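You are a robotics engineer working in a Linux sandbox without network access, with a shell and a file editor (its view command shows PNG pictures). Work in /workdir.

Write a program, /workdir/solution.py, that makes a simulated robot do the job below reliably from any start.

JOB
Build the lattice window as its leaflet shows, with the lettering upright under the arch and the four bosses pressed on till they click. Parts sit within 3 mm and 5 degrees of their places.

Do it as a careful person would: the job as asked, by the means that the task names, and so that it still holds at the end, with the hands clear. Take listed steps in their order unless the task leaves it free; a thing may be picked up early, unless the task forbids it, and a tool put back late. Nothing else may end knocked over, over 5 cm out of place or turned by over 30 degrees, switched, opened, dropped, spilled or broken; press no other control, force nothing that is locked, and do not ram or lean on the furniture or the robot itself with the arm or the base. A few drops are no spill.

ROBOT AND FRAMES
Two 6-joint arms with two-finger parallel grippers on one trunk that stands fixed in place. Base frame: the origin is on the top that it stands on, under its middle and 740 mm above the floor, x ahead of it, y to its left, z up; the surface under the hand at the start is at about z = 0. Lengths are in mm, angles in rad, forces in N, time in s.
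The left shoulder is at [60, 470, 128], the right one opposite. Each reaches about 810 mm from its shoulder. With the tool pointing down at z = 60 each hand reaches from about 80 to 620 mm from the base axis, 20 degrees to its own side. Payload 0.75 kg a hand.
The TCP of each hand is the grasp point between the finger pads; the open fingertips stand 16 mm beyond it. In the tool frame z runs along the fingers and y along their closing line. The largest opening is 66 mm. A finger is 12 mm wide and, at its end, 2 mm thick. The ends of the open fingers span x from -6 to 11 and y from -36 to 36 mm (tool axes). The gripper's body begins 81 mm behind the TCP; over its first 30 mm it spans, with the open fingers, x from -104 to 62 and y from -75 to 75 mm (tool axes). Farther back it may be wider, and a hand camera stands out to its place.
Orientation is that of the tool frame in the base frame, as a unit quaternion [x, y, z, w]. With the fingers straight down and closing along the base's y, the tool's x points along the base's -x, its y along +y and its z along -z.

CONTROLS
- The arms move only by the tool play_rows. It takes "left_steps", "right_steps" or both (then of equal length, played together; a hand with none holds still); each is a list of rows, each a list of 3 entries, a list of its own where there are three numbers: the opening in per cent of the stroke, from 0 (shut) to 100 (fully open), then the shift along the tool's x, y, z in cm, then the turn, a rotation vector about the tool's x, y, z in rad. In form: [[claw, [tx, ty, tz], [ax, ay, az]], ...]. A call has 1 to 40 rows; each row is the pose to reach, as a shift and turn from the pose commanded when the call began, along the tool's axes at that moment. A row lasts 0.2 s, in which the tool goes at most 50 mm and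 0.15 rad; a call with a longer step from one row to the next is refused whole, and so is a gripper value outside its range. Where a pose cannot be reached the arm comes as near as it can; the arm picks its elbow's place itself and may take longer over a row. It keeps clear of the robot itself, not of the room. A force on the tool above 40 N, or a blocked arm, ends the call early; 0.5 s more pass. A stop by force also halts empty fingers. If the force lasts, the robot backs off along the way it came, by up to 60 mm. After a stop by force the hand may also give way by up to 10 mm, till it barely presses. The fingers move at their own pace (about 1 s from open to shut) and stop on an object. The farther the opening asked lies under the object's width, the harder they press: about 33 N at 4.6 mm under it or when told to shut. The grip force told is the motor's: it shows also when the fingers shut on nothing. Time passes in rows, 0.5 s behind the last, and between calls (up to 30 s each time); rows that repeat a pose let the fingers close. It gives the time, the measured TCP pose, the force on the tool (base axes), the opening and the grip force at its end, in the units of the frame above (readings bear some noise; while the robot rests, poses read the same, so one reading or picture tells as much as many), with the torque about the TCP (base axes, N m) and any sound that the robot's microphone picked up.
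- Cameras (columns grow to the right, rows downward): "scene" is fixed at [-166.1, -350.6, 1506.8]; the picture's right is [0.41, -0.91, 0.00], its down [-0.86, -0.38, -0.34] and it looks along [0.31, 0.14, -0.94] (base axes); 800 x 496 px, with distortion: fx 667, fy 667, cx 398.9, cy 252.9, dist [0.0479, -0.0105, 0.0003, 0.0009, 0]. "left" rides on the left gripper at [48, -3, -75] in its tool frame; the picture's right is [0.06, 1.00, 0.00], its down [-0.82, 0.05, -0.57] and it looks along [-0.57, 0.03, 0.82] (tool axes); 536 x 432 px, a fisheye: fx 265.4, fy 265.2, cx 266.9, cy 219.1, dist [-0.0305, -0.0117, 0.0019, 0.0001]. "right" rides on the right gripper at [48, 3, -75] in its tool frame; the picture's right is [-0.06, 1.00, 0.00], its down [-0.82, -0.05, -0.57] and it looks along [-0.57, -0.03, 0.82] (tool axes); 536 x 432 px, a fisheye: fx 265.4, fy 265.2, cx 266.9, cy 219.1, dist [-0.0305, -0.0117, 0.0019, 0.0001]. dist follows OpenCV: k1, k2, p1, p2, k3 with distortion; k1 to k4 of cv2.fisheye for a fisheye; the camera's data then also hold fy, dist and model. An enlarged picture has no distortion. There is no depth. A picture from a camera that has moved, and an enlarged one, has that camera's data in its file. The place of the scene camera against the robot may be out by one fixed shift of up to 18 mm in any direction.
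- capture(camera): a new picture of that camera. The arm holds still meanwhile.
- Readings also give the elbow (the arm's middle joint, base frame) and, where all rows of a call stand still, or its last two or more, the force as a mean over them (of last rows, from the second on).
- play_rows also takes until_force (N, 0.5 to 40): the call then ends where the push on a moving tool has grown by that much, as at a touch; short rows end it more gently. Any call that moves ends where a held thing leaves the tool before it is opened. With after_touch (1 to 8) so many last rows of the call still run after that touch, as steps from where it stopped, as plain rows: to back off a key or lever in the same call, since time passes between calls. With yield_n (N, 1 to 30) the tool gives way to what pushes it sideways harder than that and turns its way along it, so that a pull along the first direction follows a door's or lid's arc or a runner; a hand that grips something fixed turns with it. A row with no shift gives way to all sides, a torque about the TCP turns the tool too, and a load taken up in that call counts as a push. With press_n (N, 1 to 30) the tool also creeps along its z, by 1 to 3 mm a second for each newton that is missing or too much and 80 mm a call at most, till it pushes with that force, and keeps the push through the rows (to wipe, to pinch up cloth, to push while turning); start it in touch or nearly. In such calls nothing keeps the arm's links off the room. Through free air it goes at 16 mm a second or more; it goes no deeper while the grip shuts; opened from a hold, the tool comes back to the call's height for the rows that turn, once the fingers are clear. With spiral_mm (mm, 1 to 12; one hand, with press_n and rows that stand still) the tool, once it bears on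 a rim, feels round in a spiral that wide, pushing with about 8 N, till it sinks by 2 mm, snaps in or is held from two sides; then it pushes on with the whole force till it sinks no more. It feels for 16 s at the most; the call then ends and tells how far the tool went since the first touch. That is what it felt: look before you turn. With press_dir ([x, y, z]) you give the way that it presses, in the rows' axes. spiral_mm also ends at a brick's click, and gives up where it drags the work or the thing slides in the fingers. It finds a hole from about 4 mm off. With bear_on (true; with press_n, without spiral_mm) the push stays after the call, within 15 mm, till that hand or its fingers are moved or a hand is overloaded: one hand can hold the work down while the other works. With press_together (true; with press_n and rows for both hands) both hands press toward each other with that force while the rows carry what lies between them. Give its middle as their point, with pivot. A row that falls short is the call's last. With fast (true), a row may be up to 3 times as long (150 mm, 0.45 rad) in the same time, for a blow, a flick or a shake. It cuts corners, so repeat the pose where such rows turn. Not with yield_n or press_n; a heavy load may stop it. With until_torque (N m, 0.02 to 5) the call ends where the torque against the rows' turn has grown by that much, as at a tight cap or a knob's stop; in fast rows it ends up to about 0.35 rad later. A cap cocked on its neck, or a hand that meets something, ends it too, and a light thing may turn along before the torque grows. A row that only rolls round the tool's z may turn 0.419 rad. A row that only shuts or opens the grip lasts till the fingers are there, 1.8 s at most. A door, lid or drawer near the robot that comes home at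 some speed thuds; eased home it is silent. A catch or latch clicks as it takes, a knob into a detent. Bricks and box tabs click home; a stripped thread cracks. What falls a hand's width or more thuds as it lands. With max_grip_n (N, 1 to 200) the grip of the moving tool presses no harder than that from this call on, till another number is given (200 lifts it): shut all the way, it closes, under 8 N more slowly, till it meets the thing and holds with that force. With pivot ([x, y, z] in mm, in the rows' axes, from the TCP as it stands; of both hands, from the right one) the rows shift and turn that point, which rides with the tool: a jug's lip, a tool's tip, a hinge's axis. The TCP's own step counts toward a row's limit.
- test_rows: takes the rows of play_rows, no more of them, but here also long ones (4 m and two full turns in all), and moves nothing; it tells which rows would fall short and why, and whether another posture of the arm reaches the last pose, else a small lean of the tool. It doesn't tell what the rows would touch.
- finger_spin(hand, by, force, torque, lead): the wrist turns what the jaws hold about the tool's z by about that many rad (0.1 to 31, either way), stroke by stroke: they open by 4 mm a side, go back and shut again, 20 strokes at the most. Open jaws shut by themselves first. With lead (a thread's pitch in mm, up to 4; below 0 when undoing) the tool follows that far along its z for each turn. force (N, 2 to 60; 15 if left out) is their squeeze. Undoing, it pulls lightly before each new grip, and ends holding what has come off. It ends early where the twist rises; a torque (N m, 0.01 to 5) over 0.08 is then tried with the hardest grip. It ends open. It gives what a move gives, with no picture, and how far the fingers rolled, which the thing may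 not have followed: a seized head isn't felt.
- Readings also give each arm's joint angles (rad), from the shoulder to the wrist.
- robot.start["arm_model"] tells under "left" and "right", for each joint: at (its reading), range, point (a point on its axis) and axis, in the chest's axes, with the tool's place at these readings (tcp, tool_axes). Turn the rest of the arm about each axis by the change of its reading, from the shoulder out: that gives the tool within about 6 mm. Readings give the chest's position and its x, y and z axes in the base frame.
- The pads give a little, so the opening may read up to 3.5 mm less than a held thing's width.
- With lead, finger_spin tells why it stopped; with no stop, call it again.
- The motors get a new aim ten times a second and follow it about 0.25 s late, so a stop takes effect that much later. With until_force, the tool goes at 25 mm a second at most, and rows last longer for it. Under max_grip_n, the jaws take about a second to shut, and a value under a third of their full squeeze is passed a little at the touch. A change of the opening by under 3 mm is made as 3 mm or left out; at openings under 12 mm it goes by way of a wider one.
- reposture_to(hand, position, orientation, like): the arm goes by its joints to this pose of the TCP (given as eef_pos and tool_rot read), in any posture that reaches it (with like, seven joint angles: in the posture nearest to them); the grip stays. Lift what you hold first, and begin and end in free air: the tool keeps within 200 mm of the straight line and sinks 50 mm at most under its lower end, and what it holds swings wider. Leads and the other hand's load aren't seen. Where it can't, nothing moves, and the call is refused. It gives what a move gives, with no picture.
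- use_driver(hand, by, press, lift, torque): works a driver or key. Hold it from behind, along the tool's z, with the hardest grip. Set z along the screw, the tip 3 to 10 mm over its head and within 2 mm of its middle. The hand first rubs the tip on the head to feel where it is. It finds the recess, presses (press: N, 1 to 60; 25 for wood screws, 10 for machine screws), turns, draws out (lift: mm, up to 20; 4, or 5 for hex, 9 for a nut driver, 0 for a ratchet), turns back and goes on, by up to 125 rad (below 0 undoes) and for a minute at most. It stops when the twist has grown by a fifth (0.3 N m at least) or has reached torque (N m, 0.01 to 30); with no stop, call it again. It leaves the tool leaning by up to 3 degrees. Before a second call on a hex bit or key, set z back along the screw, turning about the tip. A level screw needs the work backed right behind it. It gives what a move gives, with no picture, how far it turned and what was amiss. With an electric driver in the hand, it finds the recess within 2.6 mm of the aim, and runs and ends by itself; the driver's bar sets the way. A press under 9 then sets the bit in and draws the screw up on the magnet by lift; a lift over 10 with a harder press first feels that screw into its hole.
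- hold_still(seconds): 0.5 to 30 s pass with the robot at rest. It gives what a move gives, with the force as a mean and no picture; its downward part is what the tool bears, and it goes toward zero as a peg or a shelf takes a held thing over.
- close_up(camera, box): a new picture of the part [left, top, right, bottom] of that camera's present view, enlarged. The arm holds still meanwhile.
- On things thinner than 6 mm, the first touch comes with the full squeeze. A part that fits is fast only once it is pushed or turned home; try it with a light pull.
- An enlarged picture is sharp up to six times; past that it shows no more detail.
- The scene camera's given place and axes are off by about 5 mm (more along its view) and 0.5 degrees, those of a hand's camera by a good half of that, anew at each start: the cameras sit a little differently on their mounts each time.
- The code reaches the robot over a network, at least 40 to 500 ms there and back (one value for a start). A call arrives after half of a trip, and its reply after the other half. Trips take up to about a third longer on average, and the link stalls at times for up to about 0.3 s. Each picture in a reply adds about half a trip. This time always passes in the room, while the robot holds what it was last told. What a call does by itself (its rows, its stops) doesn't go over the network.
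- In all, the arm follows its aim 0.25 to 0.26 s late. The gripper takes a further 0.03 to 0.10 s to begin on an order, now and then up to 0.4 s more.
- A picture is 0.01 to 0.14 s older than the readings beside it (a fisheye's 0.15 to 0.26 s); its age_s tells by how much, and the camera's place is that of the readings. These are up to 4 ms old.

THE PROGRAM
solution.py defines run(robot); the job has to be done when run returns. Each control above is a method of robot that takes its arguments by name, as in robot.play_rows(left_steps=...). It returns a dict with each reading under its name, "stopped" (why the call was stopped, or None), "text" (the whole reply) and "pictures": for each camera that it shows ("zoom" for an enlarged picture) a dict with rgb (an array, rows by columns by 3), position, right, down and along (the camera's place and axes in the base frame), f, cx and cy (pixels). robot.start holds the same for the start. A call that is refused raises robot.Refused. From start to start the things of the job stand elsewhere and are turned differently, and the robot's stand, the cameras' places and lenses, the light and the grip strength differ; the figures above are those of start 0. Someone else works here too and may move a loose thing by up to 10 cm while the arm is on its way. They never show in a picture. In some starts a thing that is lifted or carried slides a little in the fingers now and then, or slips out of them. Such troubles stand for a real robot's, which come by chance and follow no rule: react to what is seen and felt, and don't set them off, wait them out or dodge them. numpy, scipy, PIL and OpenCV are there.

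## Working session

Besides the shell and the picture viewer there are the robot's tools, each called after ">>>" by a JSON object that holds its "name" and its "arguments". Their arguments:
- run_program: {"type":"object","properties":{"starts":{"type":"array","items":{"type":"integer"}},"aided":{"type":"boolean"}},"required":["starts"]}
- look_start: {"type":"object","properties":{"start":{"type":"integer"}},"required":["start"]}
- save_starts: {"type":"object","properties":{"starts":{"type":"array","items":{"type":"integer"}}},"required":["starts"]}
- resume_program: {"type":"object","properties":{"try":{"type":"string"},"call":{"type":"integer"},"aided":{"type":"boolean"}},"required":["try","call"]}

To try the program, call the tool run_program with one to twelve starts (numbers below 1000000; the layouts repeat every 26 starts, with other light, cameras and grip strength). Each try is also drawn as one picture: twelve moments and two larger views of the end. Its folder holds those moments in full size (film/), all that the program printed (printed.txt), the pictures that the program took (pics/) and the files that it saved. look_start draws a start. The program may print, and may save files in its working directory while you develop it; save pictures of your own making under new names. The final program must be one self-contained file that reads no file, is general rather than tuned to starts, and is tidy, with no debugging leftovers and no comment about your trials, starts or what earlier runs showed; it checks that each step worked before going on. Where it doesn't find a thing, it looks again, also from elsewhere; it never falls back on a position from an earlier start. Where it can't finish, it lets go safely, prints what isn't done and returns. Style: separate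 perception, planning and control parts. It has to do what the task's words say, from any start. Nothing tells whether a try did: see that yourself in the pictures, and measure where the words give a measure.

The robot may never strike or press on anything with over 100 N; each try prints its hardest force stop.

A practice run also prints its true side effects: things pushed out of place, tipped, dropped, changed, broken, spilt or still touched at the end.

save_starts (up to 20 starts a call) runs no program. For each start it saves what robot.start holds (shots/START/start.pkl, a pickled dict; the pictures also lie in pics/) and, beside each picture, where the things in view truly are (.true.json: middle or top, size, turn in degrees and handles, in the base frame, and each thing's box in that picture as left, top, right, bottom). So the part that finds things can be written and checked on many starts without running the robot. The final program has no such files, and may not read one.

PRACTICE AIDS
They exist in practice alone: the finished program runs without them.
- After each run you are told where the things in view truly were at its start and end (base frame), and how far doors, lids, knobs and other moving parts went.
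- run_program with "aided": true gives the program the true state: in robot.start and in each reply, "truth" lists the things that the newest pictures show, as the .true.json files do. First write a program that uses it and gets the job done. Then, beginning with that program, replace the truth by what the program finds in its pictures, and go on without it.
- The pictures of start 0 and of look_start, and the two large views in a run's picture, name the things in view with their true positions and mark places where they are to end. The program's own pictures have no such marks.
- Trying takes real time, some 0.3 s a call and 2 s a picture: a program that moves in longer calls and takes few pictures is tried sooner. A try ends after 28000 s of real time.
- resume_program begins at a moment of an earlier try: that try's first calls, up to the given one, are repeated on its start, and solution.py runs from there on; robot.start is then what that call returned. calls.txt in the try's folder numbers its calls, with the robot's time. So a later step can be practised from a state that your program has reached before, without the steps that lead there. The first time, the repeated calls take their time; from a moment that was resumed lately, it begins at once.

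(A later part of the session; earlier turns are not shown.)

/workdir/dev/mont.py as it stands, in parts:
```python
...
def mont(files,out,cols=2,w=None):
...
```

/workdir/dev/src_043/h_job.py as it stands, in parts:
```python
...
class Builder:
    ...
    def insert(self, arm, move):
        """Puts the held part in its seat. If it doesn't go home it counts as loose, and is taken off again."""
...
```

>>> {"name": "run_program", "arguments": {"starts": [88,89,90,91,92,93,94,95,96,97,98,99]}}

```text
start 88: the program ran to its end; ended at 1211 s after 646 calls; force stops 0; side effects: none; picture: runs/044_start88/film.png
truly, at the start (base frame, mm): long lattice bar middle [326.0, 361.0, 8.0], turned -89.0 degrees; long lattice bar middle [89.0, 176.0, 8.0], turned 90.0 degrees; long lattice bar middle [148.0, 144.0, 8.0], turned -95.0 degrees; flowered lattice bar middle [147.0, -173.0, 8.0], turned 15.0 degrees; flowered lattice bar middle [333.0, -195.0, 8.0], turned -7.0 degrees; flowered lattice bar middle [288.0, -281.0, 8.0], turned 18.0 degrees; flowered lattice bar middle [577.0, -352.0, 8.0], turned 127.0 degrees; window jamb middle [336.0, -379.0, 8.0], turned -3.0 degrees; window jamb middle [281.0, -436.0, 8.0], turned -4.0 degrees; window sill middle [247.0, 404.0, 8.0], turned 86.0 degrees; arched lintel middle [398.0, 362.0, 8.0], turned -98.0 degrees; corner boss middle [464.0, -152.0, 8.0], turned 99.0 degrees; corner boss middle [355.0, -499.0, 8.0], turned 32.0 degrees; corner boss middle [322.0, -555.0, 8.0], turned 92.0 degrees; corner boss middle [444.0, -267.0, 8.0], turned -106.0 degrees; window frame middle [320.0, 0.0, 24.0], turned -90.0 degrees
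truly, at the end (base frame, mm): long lattice bar middle [281.0, 1.0, 14.0], turned -90.0 degrees; long lattice bar middle [357.0, 1.0, 14.0], turned 90.0 degrees; long lattice bar middle [319.0, 1.0, 14.0], turned -90.0 degrees; flowered lattice bar middle [319.0, -56.0, 14.0], turned 0.0 degrees; flowered lattice bar middle [319.0, -18.0, 14.0], turned 0.0 degrees; flowered lattice bar middle [319.0, 20.0, 14.0], turned 0.0 degrees; flowered lattice bar middle [320.0, 58.0, 14.0], turned 0.0 degrees; window jamb middle [319.0, 103.0, 30.0], turned 180.0 degrees; window jamb middle [319.0, -103.0, 30.0], turned 0.0 degrees; window sill middle [236.0, 0.0, 30.0], turned -90.0 degrees; arched lintel middle [415.0, 0.0, 30.0], turned -90.0 degrees; corner boss middle [236.0, 104.0, 47.0], turned 111.0 degrees; corner boss middle [404.0, 103.0, 47.0], turned 113.0 degrees; corner boss middle [235.0, -102.0, 47.0], turned -179.0 degrees; corner boss middle [403.0, -103.0, 47.0], turned -94.0 degrees
The window is built.

start 89: the program ran to its end; ended at 1281 s after 725 calls; force stops 2, the hardest at 40 N; side effects: none; picture: runs/044_start89/film.png
truly, at the start (base frame, mm): long lattice bar middle [256.0, 373.0, 8.0], turned -95.0 degrees; long lattice bar middle [87.0, 222.0, 8.0], turned 94.0 degrees; long lattice bar middle [337.0, 457.0, 8.0], turned 90.0 degrees; flowered lattice bar middle [489.0, 96.0, 8.0], turned 96.0 degrees; flowered lattice bar middle [211.0, -146.0, 8.0], turned -179.0 degrees; flowered lattice bar middle [398.0, -177.0, 8.0], turned -136.0 degrees; flowered lattice bar middle [391.0, -457.0, 8.0], turned -144.0 degrees; window jamb middle [322.0, -280.0, 8.0], turned 1.0 degrees; window jamb middle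 [199.0, -340.0, 8.0], turned -8.0 degrees; window sill middle [414.0, 398.0, 8.0], turned -102.0 degrees; arched lintel middle [521.0, 405.0, 8.0], turned -88.0 degrees; corner boss middle [426.0, -80.0, 8.0], turned -125.0 degrees; corner boss middle [147.0, -27.0, 8.0], turned -144.0 degrees; corner boss middle [92.0, -25.0, 8.0], turned 83.0 degrees; corner boss middle [297.0, -67.0, 8.0], turned -112.0 degrees; window frame middle [320.0, 100.0, 24.0], turned -90.0 degrees
truly, at the end (base frame, mm): long lattice bar middle [358.0, 100.0, 14.0], turned -90.0 degrees; long lattice bar middle [320.0, 99.0, 14.0], turned 90.0 degrees; long lattice bar middle [282.0, 99.0, 14.0], turned 90.0 degrees; flowered lattice bar middle [320.0, 156.0, 14.0], turned -180.0 degrees; flowered lattice bar middle [320.0, 81.0, 14.0], turned 0.0 degrees; flowered lattice bar middle [320.0, 118.0, 14.0], turned 0.0 degrees; flowered lattice bar middle [321.0, 43.0, 14.0], turned -180.0 degrees; window jamb middle [321.0, -4.0, 30.0], turned 0.0 degrees; window jamb middle [320.0, 202.0, 30.0], turned 0.0 degrees; window sill middle [237.0, 98.0, 30.0], turned -90.0 degrees; arched lintel middle [417.0, 99.0, 30.0], turned -90.0 degrees; corner boss middle [237.0, -4.0, 47.0], turned -138.0 degrees; corner boss middle [236.0, 202.0, 47.0], turned -113.0 degrees; corner boss middle [405.0, -3.0, 47.0], turned 23.0 degrees; corner boss middle [404.0, 203.0, 47.0], turned -80.0 degrees; window frame middle [321.0, 100.0, 24.0], turned -90.0 degrees
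The window is built.

start 90: the program ran to its end; ended at 1398 s after 727 calls; force stops 0; side effects: none; picture: runs/044_start90/film.png
truly, at the start (base frame, mm): long lattice bar middle [226.0, 206.0, 8.0], turned 96.0 degrees; long lattice bar middle [283.0, 171.0, 8.0], turned -90.0 degrees; long lattice bar middle [106.0, 64.0, 8.0], turned -103.0 degrees; flowered lattice bar middle [237.0, -273.0, 8.0], turned -162.0 degrees; flowered lattice bar middle [177.0, -49.0, 8.0], turned 92.0 degrees; flowered lattice bar middle [216.0, -380.0, 8.0], turned 171.0 degrees; flowered lattice bar middle [282.0, -430.0, 8.0], turned -4.0 degrees; window jamb middle [300.0, -476.0, 8.0], turned -3.0 degrees; window jamb middle [244.0, -617.0, 8.0], turned -25.0 degrees; window sill middle [355.0, 258.0, 8.0], turned 104.0 degrees; arched lintel middle [443.0, 233.0, 8.0], turned -89.0 degrees; corner boss middle [440.0, -331.0, 8.0], turned -99.0 degrees; corner boss middle [457.0, -138.0, 8.0], turned 63.0 degrees; corner boss middle [469.0, -78.0, 8.0], turned -1.0 degrees; corner boss middle [499.0, -436.0, 8.0], turned 78.0 degrees; window frame middle [320.0, -100.0, 24.0], turned -90.0 degrees
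truly, at the end (base frame, mm): long lattice bar middle [320.0, -100.0, 14.0], turned 90.0 degrees; long lattice bar middle [282.0, -100.0, 14.0], turned -90.0 degrees; long lattice bar middle [358.0, -99.0, 14.0], turned -90.0 degrees; flowered lattice bar middle [320.0, -119.0, 14.0], turned -180.0 degrees; flowered lattice bar middle [320.0, -156.0, 14.0], turned 0.0 degrees; flowered lattice bar middle [319.0, -43.0, 14.0], turned -179.0 degrees; flowered lattice bar middle [319.0, -81.0, 14.0], turned 0.0 degrees; window jamb middle [321.0, -202.0, 30.0], turned 1.0 degrees; window jamb middle [319.0, 4.0, 30.0], turned 1.0 degrees; window sill middle [236.0, -100.0, 30.0], turned -90.0 degrees; arched lintel middle [416.0, -98.0, 30.0], turned -90.0 degrees; corner boss middle [403.0, 4.0, 47.0], turned -83.0 degrees; corner boss middle [405.0, -202.0, 47.0], turned -36.0 degrees; corner boss middle [237.0, -203.0, 47.0], turned -110.0 degrees; corner boss middle [235.0, 3.0, 47.0], turned 134.0 degrees; window frame middle [320.0, -100.0, 24.0], turned -90.0 degrees
The window is built.

start 91: the program ran to its end; ended at 1164 s after 622 calls; force stops 0; side effects: none; picture: runs/044_start91/film.png
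truly, at the start (base frame, mm): long lattice bar middle [62.0, 208.0, 8.0], turned 147.0 degrees; long lattice bar middle [246.0, 264.0, 8.0], turned -64.0 degrees; long lattice bar middle [322.0, 290.0, 8.0], turned -90.0 degrees; flowered lattice bar middle [305.0, -165.0, 8.0], turned 10.0 degrees; flowered lattice bar middle [124.0, -91.0, 8.0], turned 25.0 degrees; flowered lattice bar middle [516.0, -475.0, 8.0], turned 167.0 degrees; flowered lattice bar middle [194.0, -227.0, 8.0], turned -174.0 degrees; window jamb middle [269.0, -369.0, 8.0], turned -176.0 degrees; window jamb middle [298.0, -436.0, 8.0], turned -4.0 degrees; window sill middle [363.0, 274.0, 8.0], turned -89.0 degrees; arched lintel middle [509.0, 331.0, 8.0], turned 68.0 degrees; corner boss middle [190.0, -16.0, 8.0], turned 171.0 degrees; corner boss middle [533.0, -390.0, 8.0], turned -156.0 degrees; corner boss middle [398.0, -252.0, 8.0], turned -1.0 degrees; corner boss middle [446.0, -166.0, 8.0], turned 52.0 degrees; window frame middle [320.0, 0.0, 24.0], turned -90.0 degrees
truly, at the end (base frame, mm): long lattice bar middle [321.0, 1.0, 14.0], turned 90.0 degrees; long lattice bar middle [359.0, 1.0, 14.0], turned -90.0 degrees; long lattice bar middle [283.0, 0.0, 14.0], turned -90.0 degrees; flowered lattice bar middle [322.0, -19.0, 14.0], turned 0.0 degrees; flowered lattice bar middle [321.0, 58.0, 14.0], turned 0.0 degrees; flowered lattice bar middle [322.0, 19.0, 14.0], turned -180.0 degrees; flowered lattice bar middle [321.0, -57.0, 14.0], turned -180.0 degrees; window jamb middle [322.0, 103.0, 30.0], turned 0.0 degrees; window jamb middle [321.0, -103.0, 30.0], turned 0.0 degrees; window sill middle [237.0, 0.0, 30.0], turned -90.0 degrees; arched lintel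 middle [417.0, 2.0, 30.0], turned -90.0 degrees; corner boss middle [405.0, 104.0, 47.0], turned 158.0 degrees; corner boss middle [405.0, -102.0, 47.0], turned -113.0 degrees; corner boss middle [237.0, -103.0, 47.0], turned -2.0 degrees; corner boss middle [237.0, 103.0, 47.0], turned 90.0 degrees
The window is built.

start 92: the program ran to its end; ended at 1025 s after 610 calls; force stops 0; side effects: none; picture: runs/044_start92/film.png
truly, at the start (base frame, mm): long lattice bar middle [68.0, 298.0, 8.0], turned 53.0 degrees; long lattice bar middle [257.0, 332.0, 8.0], turned -75.0 degrees; long lattice bar middle [142.0, 13.0, 8.0], turned -72.0 degrees; flowered lattice bar middle [255.0, -182.0, 8.0], turned -170.0 degrees; flowered lattice bar middle [278.0, -253.0, 8.0], turned -4.0 degrees; flowered lattice bar middle [532.0, -292.0, 8.0], turned 13.0 degrees; flowered lattice bar middle [570.0, -403.0, 8.0], turned -152.0 degrees; window jamb middle [201.0, -335.0, 8.0], turned 19.0 degrees; window jamb middle [299.0, -414.0, 8.0], turned 2.0 degrees; window sill middle [341.0, 371.0, 8.0], turned 95.0 degrees; arched lintel middle [446.0, 379.0, 8.0], turned -98.0 degrees; corner boss middle [479.0, 12.0, 8.0], turned 57.0 degrees; corner boss middle [465.0, -143.0, 8.0], turned 49.0 degrees; corner boss middle [97.0, -174.0, 8.0], turned 156.0 degrees; corner boss middle [439.0, -221.0, 8.0], turned -89.0 degrees; window frame middle [320.0, 0.0, 24.0], turned -90.0 degrees
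truly, at the end (base frame, mm): long lattice bar middle [358.0, 1.0, 14.0], turned -90.0 degrees; long lattice bar middle [282.0, 1.0, 14.0], turned -90.0 degrees; long lattice bar middle [320.0, 1.0, 14.0], turned -90.0 degrees; flowered lattice bar middle [320.0, -56.0, 14.0], turned 180.0 degrees; flowered lattice bar middle [320.0, -19.0, 14.0], turned 0.0 degrees; flowered lattice bar middle [321.0, 58.0, 14.0], turned 0.0 degrees; flowered lattice bar middle [320.0, 19.0, 14.0], turned 180.0 degrees; window jamb middle [320.0, 103.0, 30.0], turned 180.0 degrees; window jamb middle [320.0, -103.0, 30.0], turned 0.0 degrees; window sill middle [236.0, 1.0, 30.0], turned -90.0 degrees; arched lintel middle [415.0, 0.0, 30.0], turned -90.0 degrees; corner boss middle [404.0, 103.0, 47.0], turned 69.0 degrees; corner boss middle [236.0, 104.0, 47.0], turned 77.0 degrees; corner boss middle [236.0, -102.0, 47.0], turned 135.0 degrees; corner boss middle [404.0, -103.0, 47.0], turned -113.0 degrees
The window is built.

start 93: the program ran to its end; ended at 1120 s after 645 calls; force stops 0; side effects: none; picture: runs/044_start93/film.png
truly, at the start (base frame, mm): long lattice bar middle [219.0, 384.0, 8.0], turned -77.0 degrees; long lattice bar middle [276.0, 409.0, 8.0], turned -89.0 degrees; long lattice bar middle [101.0, 269.0, 8.0], turned 84.0 degrees; flowered lattice bar middle [152.0, 42.0, 8.0], turned 79.0 degrees; flowered lattice bar middle [302.0, -107.0, 8.0], turned 144.0 degrees; flowered lattice bar middle [479.0, -326.0, 8.0], turned -16.0 degrees; flowered lattice bar middle [367.0, -215.0, 8.0], turned 2.0 degrees; window jamb middle [102.0, -251.0, 8.0], turned -131.0 degrees; window jamb middle [371.0, -451.0, 8.0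], turned -141.0 degrees; window sill middle [371.0, 378.0, 8.0], turned -90.0 degrees; arched lintel middle [509.0, 400.0, 8.0], turned -84.0 degrees; corner boss middle [448.0, 167.0, 8.0], turned 168.0 degrees; corner boss middle [453.0, 80.0, 8.0], turned 124.0 degrees; corner boss middle [602.0, -221.0, 8.0], turned -172.0 degrees; corner boss middle [427.0, -110.0, 8.0], turned -160.0 degrees; window frame middle [320.0, 100.0, 24.0], turned -90.0 degrees
truly, at the end (base frame, mm): long lattice bar middle [357.0, 99.0, 14.0], turned -90.0 degrees; long lattice bar middle [281.0, 99.0, 14.0], turned -90.0 degrees; long lattice bar middle [319.0, 99.0, 14.0], turned 90.0 degrees; flowered lattice bar middle [319.0, 156.0, 14.0], turned -180.0 degrees; flowered lattice bar middle [319.0, 119.0, 14.0], turned 180.0 degrees; flowered lattice bar middle [320.0, 80.0, 14.0], turned -180.0 degrees; flowered lattice bar middle [319.0, 42.0, 14.0], turned 0.0 degrees; window jamb middle [319.0, 201.0, 30.0], turned 0.0 degrees; window jamb middle [319.0, -4.0, 30.0], turned 180.0 degrees; window sill middle [234.0, 99.0, 30.0], turned -90.0 degrees; arched lintel middle [414.0, 98.0, 30.0], turned -90.0 degrees; corner boss middle [403.0, 202.0, 47.0], turned -144.0 degrees; corner boss middle [235.0, 202.0, 47.0], turned 169.0 degrees; corner boss middle [403.0, -4.0, 47.0], turned -157.0 degrees; corner boss middle [235.0, -4.0, 47.0], turned -134.0 degrees; window frame middle [319.0, 99.0, 24.0], turned -90.0 degrees
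The window is built.

start 94: the program ran to its end; ended at 1132 s after 709 calls; force stops 2, the hardest at 40 N; side effects: none; picture: runs/044_start94/film.png
truly, at the start (base frame, mm): long lattice bar middle [116.0, 239.0, 8.0], turned 33.0 degrees; long lattice bar middle [245.0, 262.0, 8.0], turned -81.0 degrees; long lattice bar middle [309.0, 242.0, 8.0], turned -95.0 degrees; flowered lattice bar middle [305.0, -190.0, 8.0], turned 0.0 degrees; flowered lattice bar middle [477.0, -60.0, 8.0], turned 89.0 degrees; flowered lattice bar middle [309.0, -159.0, 8.0], turned 3.0 degrees; flowered lattice bar middle [260.0, -316.0, 8.0], turned 4.0 degrees; window jamb middle [316.0, -371.0, 8.0], turned -3.0 degrees; window jamb middle [385.0, -464.0, 8.0], turned -178.0 degrees; window sill middle [381.0, 312.0, 8.0], turned -97.0 degrees; arched lintel middle [492.0, 364.0, 8.0], turned -83.0 degrees; corner boss middle [367.0, -230.0, 8.0], turned -23.0 degrees; corner boss middle [258.0, -276.0, 8.0], turned 97.0 degrees; corner boss middle [98.0, -38.0, 8.0], turned 17.0 degrees; corner boss middle [511.0, -287.0, 8.0], turned 4.0 degrees; window frame middle [320.0, 0.0, 24.0], turned -90.0 degrees
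truly, at the end (base frame, mm): long lattice bar middle [321.0, -1.0, 14.0], turned 90.0 degrees; long lattice bar middle [359.0, -1.0, 14.0], turned -90.0 degrees; long lattice bar middle [283.0, -1.0, 14.0], turned -90.0 degrees; flowered lattice bar middle [321.0, 18.0, 14.0], turned 0.0 degrees; flowered lattice bar middle [321.0, 56.0, 14.0], turned 0.0 degrees; flowered lattice bar middle [321.0, -58.0, 14.0], turned 0.0 degrees; flowered lattice bar middle [321.0, -20.0, 14.0], turned 0.0 degrees; window jamb middle [321.0, 102.0, 30.0], turned 180.0 degrees; window jamb middle [321.0, -104.0, 30.0], turned 180.0 degrees; window sill middle [237.0, 0.0, 30.0], turned -90.0 degrees; arched lintel middle [418.0, -1.0, 30.0], turned -90.0 degrees; corner boss middle [405.0, -104.0, 47.0], turned -24.0 degrees; corner boss middle [237.0, -104.0, 47.0], turned 135.0 degrees; corner boss middle [405.0, 102.0, 47.0], turned 23.0 degrees; corner boss middle [237.0, 102.0, 47.0], turned 68.0 degrees
The window is built.

start 95: the program ran to its end; ended at 1170 s after 688 calls; force stops 0; side effects: none; picture: runs/044_start95/film.png
truly, at the start (base frame, mm): long lattice bar middle [103.0, 133.0, 8.0], turned -123.0 degrees; long lattice bar middle [251.0, 251.0, 8.0], turned -98.0 degrees; long lattice bar middle [297.0, 313.0, 8.0], turned -92.0 degrees; flowered lattice bar middle [480.0, 12.0, 8.0], turned 95.0 degrees; flowered lattice bar middle [228.0, -213.0, 8.0], turned 15.0 degrees; flowered lattice bar middle [250.0, -273.0, 8.0], turned 5.0 degrees; flowered lattice bar middle [282.0, -346.0, 8.0], turned 166.0 degrees; window jamb middle [283.0, -550.0, 8.0], turned 141.0 degrees; window jamb middle [313.0, -434.0, 8.0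], turned -8.0 degrees; window sill middle [375.0, 397.0, 8.0], turned 84.0 degrees; arched lintel middle [484.0, 267.0, 8.0], turned -92.0 degrees; corner boss middle [279.0, -151.0, 8.0], turned -86.0 degrees; corner boss middle [436.0, -233.0, 8.0], turned 25.0 degrees; corner boss middle [532.0, -401.0, 8.0], turned -94.0 degrees; corner boss middle [385.0, -169.0, 8.0], turned 58.0 degrees; window frame middle [320.0, 0.0, 24.0], turned -90.0 degrees
truly, at the end (base frame, mm): long lattice bar middle [359.0, 0.0, 14.0], turned -90.0 degrees; long lattice bar middle [321.0, 0.0, 14.0], turned -90.0 degrees; long lattice bar middle [282.0, 0.0, 14.0], turned -90.0 degrees; flowered lattice bar middle [321.0, 57.0, 14.0], turned 180.0 degrees; flowered lattice bar middle [321.0, 20.0, 14.0], turned 0.0 degrees; flowered lattice bar middle [321.0, -56.0, 14.0], turned 0.0 degrees; flowered lattice bar middle [321.0, -18.0, 14.0], turned 180.0 degrees; window jamb middle [321.0, 103.0, 30.0], turned 0.0 degrees; window jamb middle [321.0, -103.0, 30.0], turned 0.0 degrees; window sill middle [237.0, 0.0, 30.0], turned -90.0 degrees; arched lintel middle [416.0, 0.0, 30.0], turned -90.0 degrees; corner boss middle [236.0, 103.0, 47.0], turned -90.0 degrees; corner boss middle [404.0, -103.0, 47.0], turned 36.0 degrees; corner boss middle [404.0, 103.0, 47.0], turned -5.0 degrees; corner boss middle [236.0, -103.0, 47.0], turned 90.0 degrees
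Trying again, since the flowered bar is not where it was.
The window is built.

start 96: the program ran to its end; ended at 1258 s after 744 calls; force stops 0; side effects: none; picture: runs/044_start96/film.png
truly, at the start (base frame, mm): long lattice bar middle [115.0, 264.0, 8.0], turned 92.0 degrees; long lattice bar middle [468.0, 432.0, 8.0], turned 87.0 degrees; long lattice bar middle [292.0, 295.0, 8.0], turned -27.0 degrees; flowered lattice bar middle [280.0, -86.0, 8.0], turned -4.0 degrees; flowered lattice bar middle [300.0, -134.0, 8.0], turned -10.0 degrees; flowered lattice bar middle [281.0, -189.0, 8.0], turned -1.0 degrees; flowered lattice bar middle [299.0, -226.0, 8.0], turned 4.0 degrees; window jamb middle [143.0, -293.0, 8.0], turned -164.0 degrees; window jamb middle [447.0, -452.0, 8.0], turned 13.0 degrees; window sill middle [494.0, 104.0, 8.0], turned -95.0 degrees; arched lintel middle [311.0, 524.0, 8.0], turned -57.0 degrees; corner boss middle [446.0, -134.0, 8.0], turned -38.0 degrees; corner boss middle [554.0, -114.0, 8.0], turned 23.0 degrees; corner boss middle [438.0, -257.0, 8.0], turned 23.0 degrees; corner boss middle [372.0, -309.0, 8.0], turned -75.0 degrees; window frame middle [320.0, 100.0, 24.0], turned -90.0 degrees
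truly, at the end (base frame, mm): long lattice bar middle [359.0, 100.0, 14.0], turned 90.0 degrees; long lattice bar middle [321.0, 100.0, 14.0], turned 90.0 degrees; long lattice bar middle [283.0, 100.0, 14.0], turned -90.0 degrees; flowered lattice bar middle [321.0, 157.0, 14.0], turned 0.0 degrees; flowered lattice bar middle [321.0, 81.0, 14.0], turned -180.0 degrees; flowered lattice bar middle [321.0, 118.0, 14.0], turned -180.0 degrees; flowered lattice bar middle [321.0, 43.0, 14.0], turned -180.0 degrees; window jamb middle [321.0, 203.0, 30.0], turned 0.0 degrees; window jamb middle [321.0, -3.0, 30.0], turned 0.0 degrees; window sill middle [237.0, 99.0, 30.0], turned -90.0 degrees; arched lintel middle [417.0, 100.0, 30.0], turned -90.0 degrees; corner boss middle [405.0, -3.0, 47.0], turned -23.0 degrees; corner boss middle [404.0, 203.0, 47.0], turned 113.0 degrees; corner boss middle [237.0, -4.0, 47.0], turned 69.0 degrees; corner boss middle [236.0, 202.0, 47.0], turned -30.0 degrees; window frame middle [320.0, 100.0, 24.0], turned -90.0 degrees
Trying again, since the jamb is not where it was.
The window is built.

start 97: the program ran to its end; ended at 1119 s after 606 calls; force stops 0; side effects: none; picture: runs/044_start97/film.png
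truly, at the start (base frame, mm): long lattice bar middle [139.0, 19.0, 8.0], turned -61.0 degrees; long lattice bar middle [155.0, 245.0, 8.0], turned 122.0 degrees; long lattice bar middle [467.0, 142.0, 8.0], turned 74.0 degrees; flowered lattice bar middle [383.0, -208.0, 8.0], turned -1.0 degrees; flowered lattice bar middle [203.0, -182.0, 8.0], turned -27.0 degrees; flowered lattice bar middle [461.0, -421.0, 8.0], turned -86.0 degrees; flowered lattice bar middle [404.0, -299.0, 8.0], turned -168.0 degrees; window jamb middle [253.0, -371.0, 8.0], turned 178.0 degrees; window jamb middle [290.0, -441.0, 8.0], turned -178.0 degrees; window sill middle [336.0, 335.0, 8.0], turned -83.0 degrees; arched lintel middle [527.0, 395.0, 8.0], turned -120.0 degrees; corner boss middle [511.0, -445.0, 8.0], turned 82.0 degrees; corner boss middle [447.0, -120.0, 8.0], turned -87.0 degrees; corner boss middle [611.0, -292.0, 8.0], turned 145.0 degrees; corner boss middle [502.0, -179.0, 8.0], turned 60.0 degrees; window frame middle [320.0, 0.0, 24.0], turned -90.0 degrees
truly, at the end (base frame, mm): long lattice bar middle [281.0, 1.0, 14.0], turned -90.0 degrees; long lattice bar middle [319.0, 1.0, 14.0], turned 90.0 degrees; long lattice bar middle [357.0, 1.0, 14.0], turned -90.0 degrees; flowered lattice bar middle [319.0, 20.0, 14.0], turned 0.0 degrees; flowered lattice bar middle [319.0, -18.0, 14.0], turned 180.0 degrees; flowered lattice bar middle [318.0, -57.0, 14.0], turned 180.0 degrees; flowered lattice bar middle [320.0, 58.0, 14.0], turned 180.0 degrees; window jamb middle [319.0, 103.0, 30.0], turned 0.0 degrees; window jamb middle [318.0, -103.0, 30.0], turned 180.0 degrees; window sill middle [235.0, 0.0, 30.0], turned -90.0 degrees; arched lintel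 middle [415.0, 0.0, 30.0], turned -90.0 degrees; corner boss middle [235.0, -102.0, 47.0], turned 155.0 degrees; corner boss middle [403.0, -103.0, 47.0], turned 143.0 degrees; corner boss middle [404.0, 103.0, 47.0], turned 67.0 degrees; corner boss middle [236.0, 104.0, 47.0], turned 163.0 degrees
The window is built.

start 98: the program ran to its end; ended at 1216 s after 729 calls; force stops 0; side effects: none; picture: runs/044_start98/film.png
truly, at the start (base frame, mm): long lattice bar middle [158.0, 83.0, 8.0], turned -97.0 degrees; long lattice bar middle [248.0, 328.0, 8.0], turned -91.0 degrees; long lattice bar middle [55.0, 247.0, 8.0], turned 110.0 degrees; flowered lattice bar middle [372.0, -494.0, 8.0], turned -116.0 degrees; flowered lattice bar middle [222.0, -251.0, 8.0], turned 1.0 degrees; flowered lattice bar middle [279.0, -290.0, 8.0], turned 175.0 degrees; flowered lattice bar middle [80.0, -106.0, 8.0], turned -149.0 degrees; window jamb middle [326.0, -386.0, 8.0], turned 0.0 degrees; window jamb middle [552.0, -449.0, 8.0], turned 59.0 degrees; window sill middle [364.0, 339.0, 8.0], turned 80.0 degrees; arched lintel middle [465.0, 312.0, 8.0], turned -92.0 degrees; corner boss middle [460.0, 13.0, 8.0], turned -64.0 degrees; corner boss middle [259.0, -169.0, 8.0], turned -76.0 degrees; corner boss middle [467.0, -170.0, 8.0], turned -25.0 degrees; corner boss middle [284.0, -498.0, 8.0], turned -105.0 degrees; window frame middle [320.0, 0.0, 24.0], turned -90.0 degrees
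truly, at the end (base frame, mm): long lattice bar middle [358.0, 0.0, 14.0], turned -90.0 degrees; long lattice bar middle [320.0, 0.0, 14.0], turned -90.0 degrees; long lattice bar middle [282.0, 0.0, 14.0], turned 90.0 degrees; flowered lattice bar middle [321.0, -57.0, 14.0], turned -180.0 degrees; flowered lattice bar middle [320.0, -20.0, 14.0], turned 0.0 degrees; flowered lattice bar middle [320.0, 19.0, 14.0], turned -180.0 degrees; flowered lattice bar middle [319.0, 57.0, 14.0], turned -180.0 degrees; window jamb middle [321.0, -104.0, 30.0], turned 0.0 degrees; window jamb middle [320.0, 102.0, 30.0], turned -180.0 degrees; window sill middle [236.0, -2.0, 30.0], turned -89.0 degrees; arched lintel middle [417.0, 0.0, 30.0], turned -90.0 degrees; corner boss middle [404.0, 103.0, 47.0], turned -68.0 degrees; corner boss middle [405.0, -103.0, 47.0], turned -94.0 degrees; corner boss middle [236.0, 102.0, 47.0], turned 2.0 degrees; corner boss middle [237.0, -104.0, 47.0], turned -45.0 degrees
The window is built.

start 99: the program ran to its end; ended at 1179 s after 744 calls; force stops 0; side effects: none; picture: runs/044_start99/film.png
truly, at the start (base frame, mm): long lattice bar middle [114.0, 143.0, 8.0], turned -86.0 degrees; long lattice bar middle [215.0, 166.0, 8.0], turned -86.0 degrees; long lattice bar middle [159.0, 249.0, 8.0], turned 95.0 degrees; flowered lattice bar middle [181.0, -314.0, 8.0], turned 53.0 degrees; flowered lattice bar middle [540.0, -457.0, 8.0], turned 95.0 degrees; flowered lattice bar middle [417.0, -321.0, 8.0], turned 12.0 degrees; flowered lattice bar middle [322.0, -449.0, 8.0], turned -1.0 degrees; window jamb middle [372.0, -494.0, 8.0], turned 0.0 degrees; window jamb middle [261.0, -631.0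, 8.0], turned 88.0 degrees; window sill middle [350.0, 179.0, 8.0], turned 96.0 degrees; arched lintel middle [452.0, 256.0, 8.0], turned -87.0 degrees; corner boss middle [271.0, -324.0, 8.0], turned -166.0 degrees; corner boss middle [393.0, -256.0, 8.0], turned -7.0 degrees; corner boss middle [414.0, -604.0, 8.0], turned 86.0 degrees; corner boss middle [459.0, -542.0, 8.0], turned 155.0 degrees; window frame middle [320.0, -100.0, 24.0], turned -90.0 degrees
truly, at the end (base frame, mm): long lattice bar middle [359.0, -99.0, 14.0], turned -90.0 degrees; long lattice bar middle [321.0, -100.0, 14.0], turned -90.0 degrees; long lattice bar middle [283.0, -99.0, 14.0], turned 90.0 degrees; flowered lattice bar middle [321.0, -80.0, 14.0], turned 0.0 degrees; flowered lattice bar middle [321.0, -42.0, 14.0], turned 180.0 degrees; flowered lattice bar middle [321.0, -119.0, 14.0], turned 0.0 degrees; flowered lattice bar middle [321.0, -156.0, 14.0], turned 0.0 degrees; window jamb middle [321.0, -203.0, 30.0], turned 0.0 degrees; window jamb middle [321.0, 4.0, 30.0], turned -180.0 degrees; window sill middle [237.0, -99.0, 30.0], turned -90.0 degrees; arched lintel middle [418.0, -100.0, 30.0], turned -90.0 degrees; corner boss middle [237.0, 4.0, 47.0], turned -135.0 degrees; corner boss middle [405.0, 4.0, 47.0], turned 22.0 degrees; corner boss middle [405.0, -202.0, 47.0], turned 157.0 degrees; corner boss middle [237.0, -202.0, 47.0], turned -138.0 degrees; window frame middle [321.0, -99.0, 24.0], turned -90.0 degrees
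Trying again, since the flowered bar is not where it was.
The window is built.
```

```bash
cd /workdir; ls runs/044_start89; ls runs/044_start89/film; head -5 runs/044_start89/calls.txt | cut -c1-200; for s in $(seq 88 99); do echo -n "$s: "; grep -c -i "snap\|click" runs/044_start$s/calls.txt; done
```

```text
calls.txt
film
film.png
pics
printed.txt
solution.py
00_0s.png
01_37s.png
02_85s.png
03_129s.png
04_205s.png
05_286s.png
06_443s.png
07_609s.png
08_799s.png
09_938s.png
10_1098s.png
11_1281s.png
1 3.1 s play_rows
2 7.6 s play_rows
3 7.8 s capture
4 13.4 s play_rows
5 13.6 s capture
88: 0
89: 0
90: 0
91: 0
92: 0
93: 0
94: 0
95: 0
96: 0
97: 0
98: 0
99: 0
```

View /workdir/runs/044_start89/film.png

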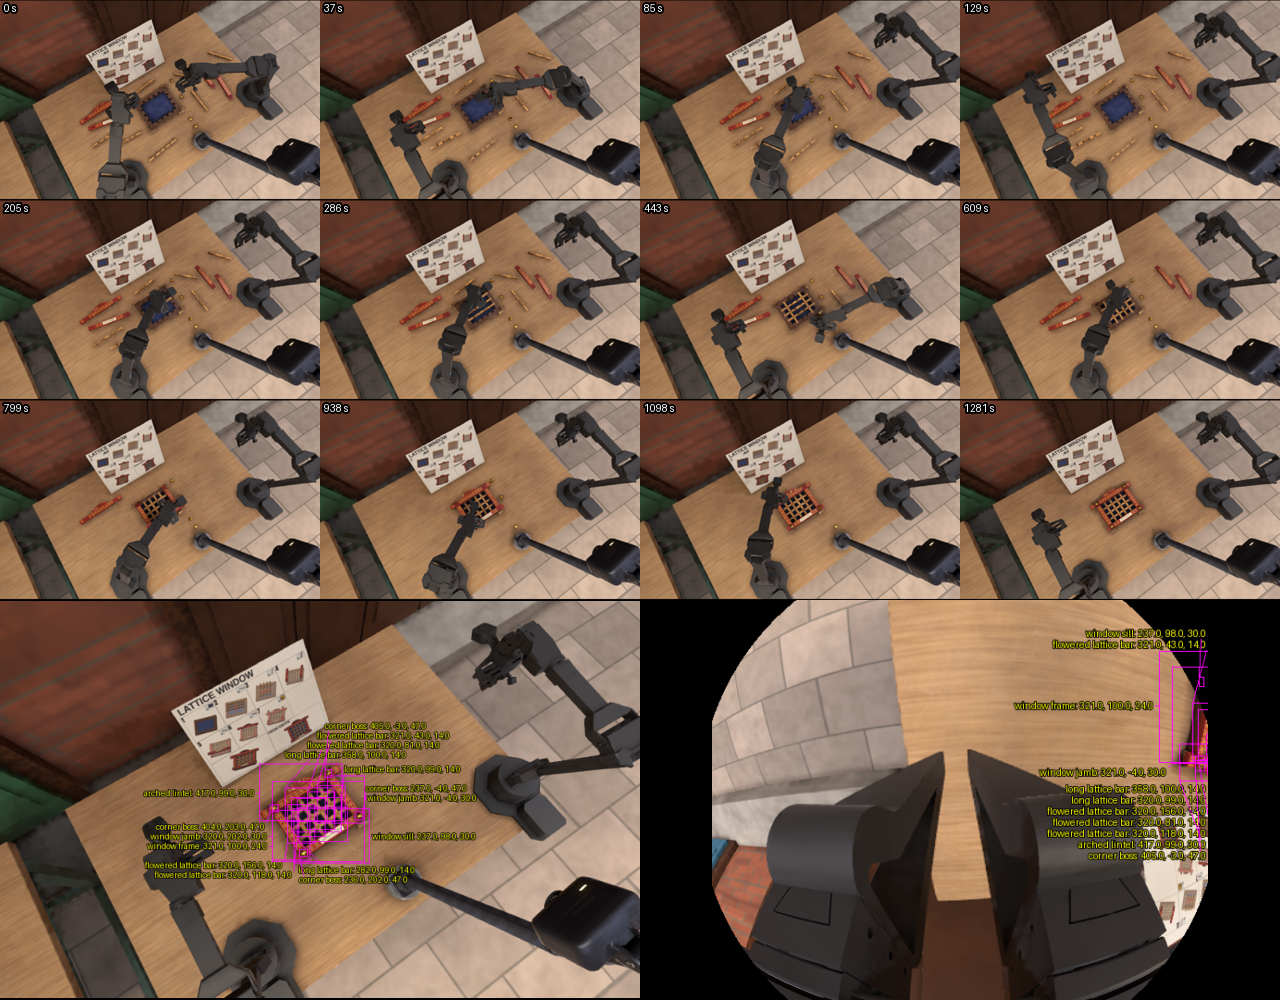

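```bash
cd /workdir && for s in 89 94; do echo == $s; grep -v "play_rows$\|capture$\|close_up$" runs/044_start$s/calls.txt | head; done; ls runs/044_start89/pics | tail -12; cat dev/mont.py | head -20; grep -n "def press_home" -A32 solution.py; grep -n "def clicked" -A4 solution.py
```

```text
== 89
24 48.2 s test_rows
27 54.8 s test_rows
59 116.1 s test_rows
62 121.8 s test_rows
223 426.3 s test_rows
226 432.0 s test_rows
228 434.5 s test_rows
230 437.0 s test_rows
232 439.5 s test_rows
234 442.2 s test_rows
== 94
24 44.0 s test_rows
27 50.3 s test_rows
59 106.3 s test_rows
62 111.7 s test_rows
361 618.2 s test_rows
364 624.1 s test_rows
366 626.4 s test_rows
368 628.5 s test_rows
371 631.3 s test_rows
373 633.6 s test_rows
697_right.json
697_right.png
698_zoom.json
698_zoom.png
713_right.json
713_right.png
715_right.json
715_right.png
741_right.json
741_right.png
764_right.json
764_right.png
import sys,cv2,numpy as np
def mont(files,out,cols=2,w=None):
    ims=[cv2.imread(f) if isinstance(f,str) else f for f in files]
    if w: ims=[cv2.resize(i,(w,int(i.shape[0]*w/i.shape[1])),interpolation=cv2.INTER_AREA if w<i.shape[1] else cv2.INTER_CUBIC) for i in ims]
    W=max(i.shape[1] for i in ims)
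    rows=[]
    for k in range(0,len(ims),cols):
        g=ims[k:k+cols];H=max(i.shape[0] for i in g)
        r=np.zeros((H,W*cols,3),np.uint8)
        for j,i in enumerate(g): r[:i.shape[0],j*W:j*W+i.shape[1]]=i
        rows.append(r)
    cv2.imwrite(out,np.vstack(rows))
if __name__=='__main__':
    mont(sys.argv[4:],sys.argv[1],int(sys.argv[2]),int(sys.argv[3]) or None)
1730:    def press_home(self, touch, phase):
1731-        """Bears down harder and harder from this pose on, till it clicks. Rocking the push frees what sticks."""
1732-        def stuck():
1733-            return not self.clicked() and (touch - self.tool)[2, 3] < 5
1734-
1735-        while stuck() and self.push < 22 and (touch - self.target)[2, 3] < 22:
1736-            self.lower(2.5, 2.5)
1737-        middle = self.target
1738-        for share in np.linspace(0, 1, 18):
1739-            if not stuck():
1740-                break
1741-            aside = rot((phase + 19 * share) * UP) @ (1 + 2 * share, 0, -10 * share)
1742-            self.move(shifted(middle, aside), step=3, free=False)
1743-
1744-    def set_opening(self, opening):
1745-        self.opening = opening
1746-        self.send([self.command] * 2)
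1747-
1748-    def grasp(self, part, place, grip):
1749-        """Shuts the fingers on a part that has this pose. They draw it into their middle."""
1750-        self.set_opening(0)
1751-        if not -4.5 < self.width - grip.width < 3:
1752-            raise Mishap(f"the fingers missed the {part.kind}")
1753-        miss = (inv(self.tool) @ place @ grip.tool)[:3, 3]
1754-        self.load = Load(part, shifted(inv(grip.tool), miss * (1, 0, 1)), self.width)
1755-
1756-    def back_off(self):
1757-        """Lets go in the air and draws the fingers back along their length."""
1758-        self.load = None
1759-        self.set_opening(max(self.opening, self.width + 15))
1760-        self.move(self.target @ pose(-70 * UP), step=10)
1761-
1762-    def release(self):
1613:    def clicked(self):
1614-        return "snap" in self.heard or "click" in self.heard
1615-
1616-    def look(self, box=None):
1617-        if box is None:
```

```bash
cd /workdir && python3 - <<'E'
import glob,sys,cv2
sys.path.insert(0,'dev')
from mont import mont
fs=[]
for s in range(88,100):
    p=sorted([f for f in glob.glob(f'runs/044_start{s}/pics/*.png') if 'zoom' not in f], key=lambda f:int(f.split('/')[-1].split('_')[0]))
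    im=cv2.imread(p[-2]); cv2.putText(im,str(s),(5,25),0,0.9,(0,255,0),2); fs.append(im)
mont(fs,'dev/a.jpg',4,480)
E
grep -v "test_rows$\|play_rows$\|capture$\|close_up$" runs/044_start89/calls.txt runs/044_start94/calls.txt | head
```

```text
(no output)
```

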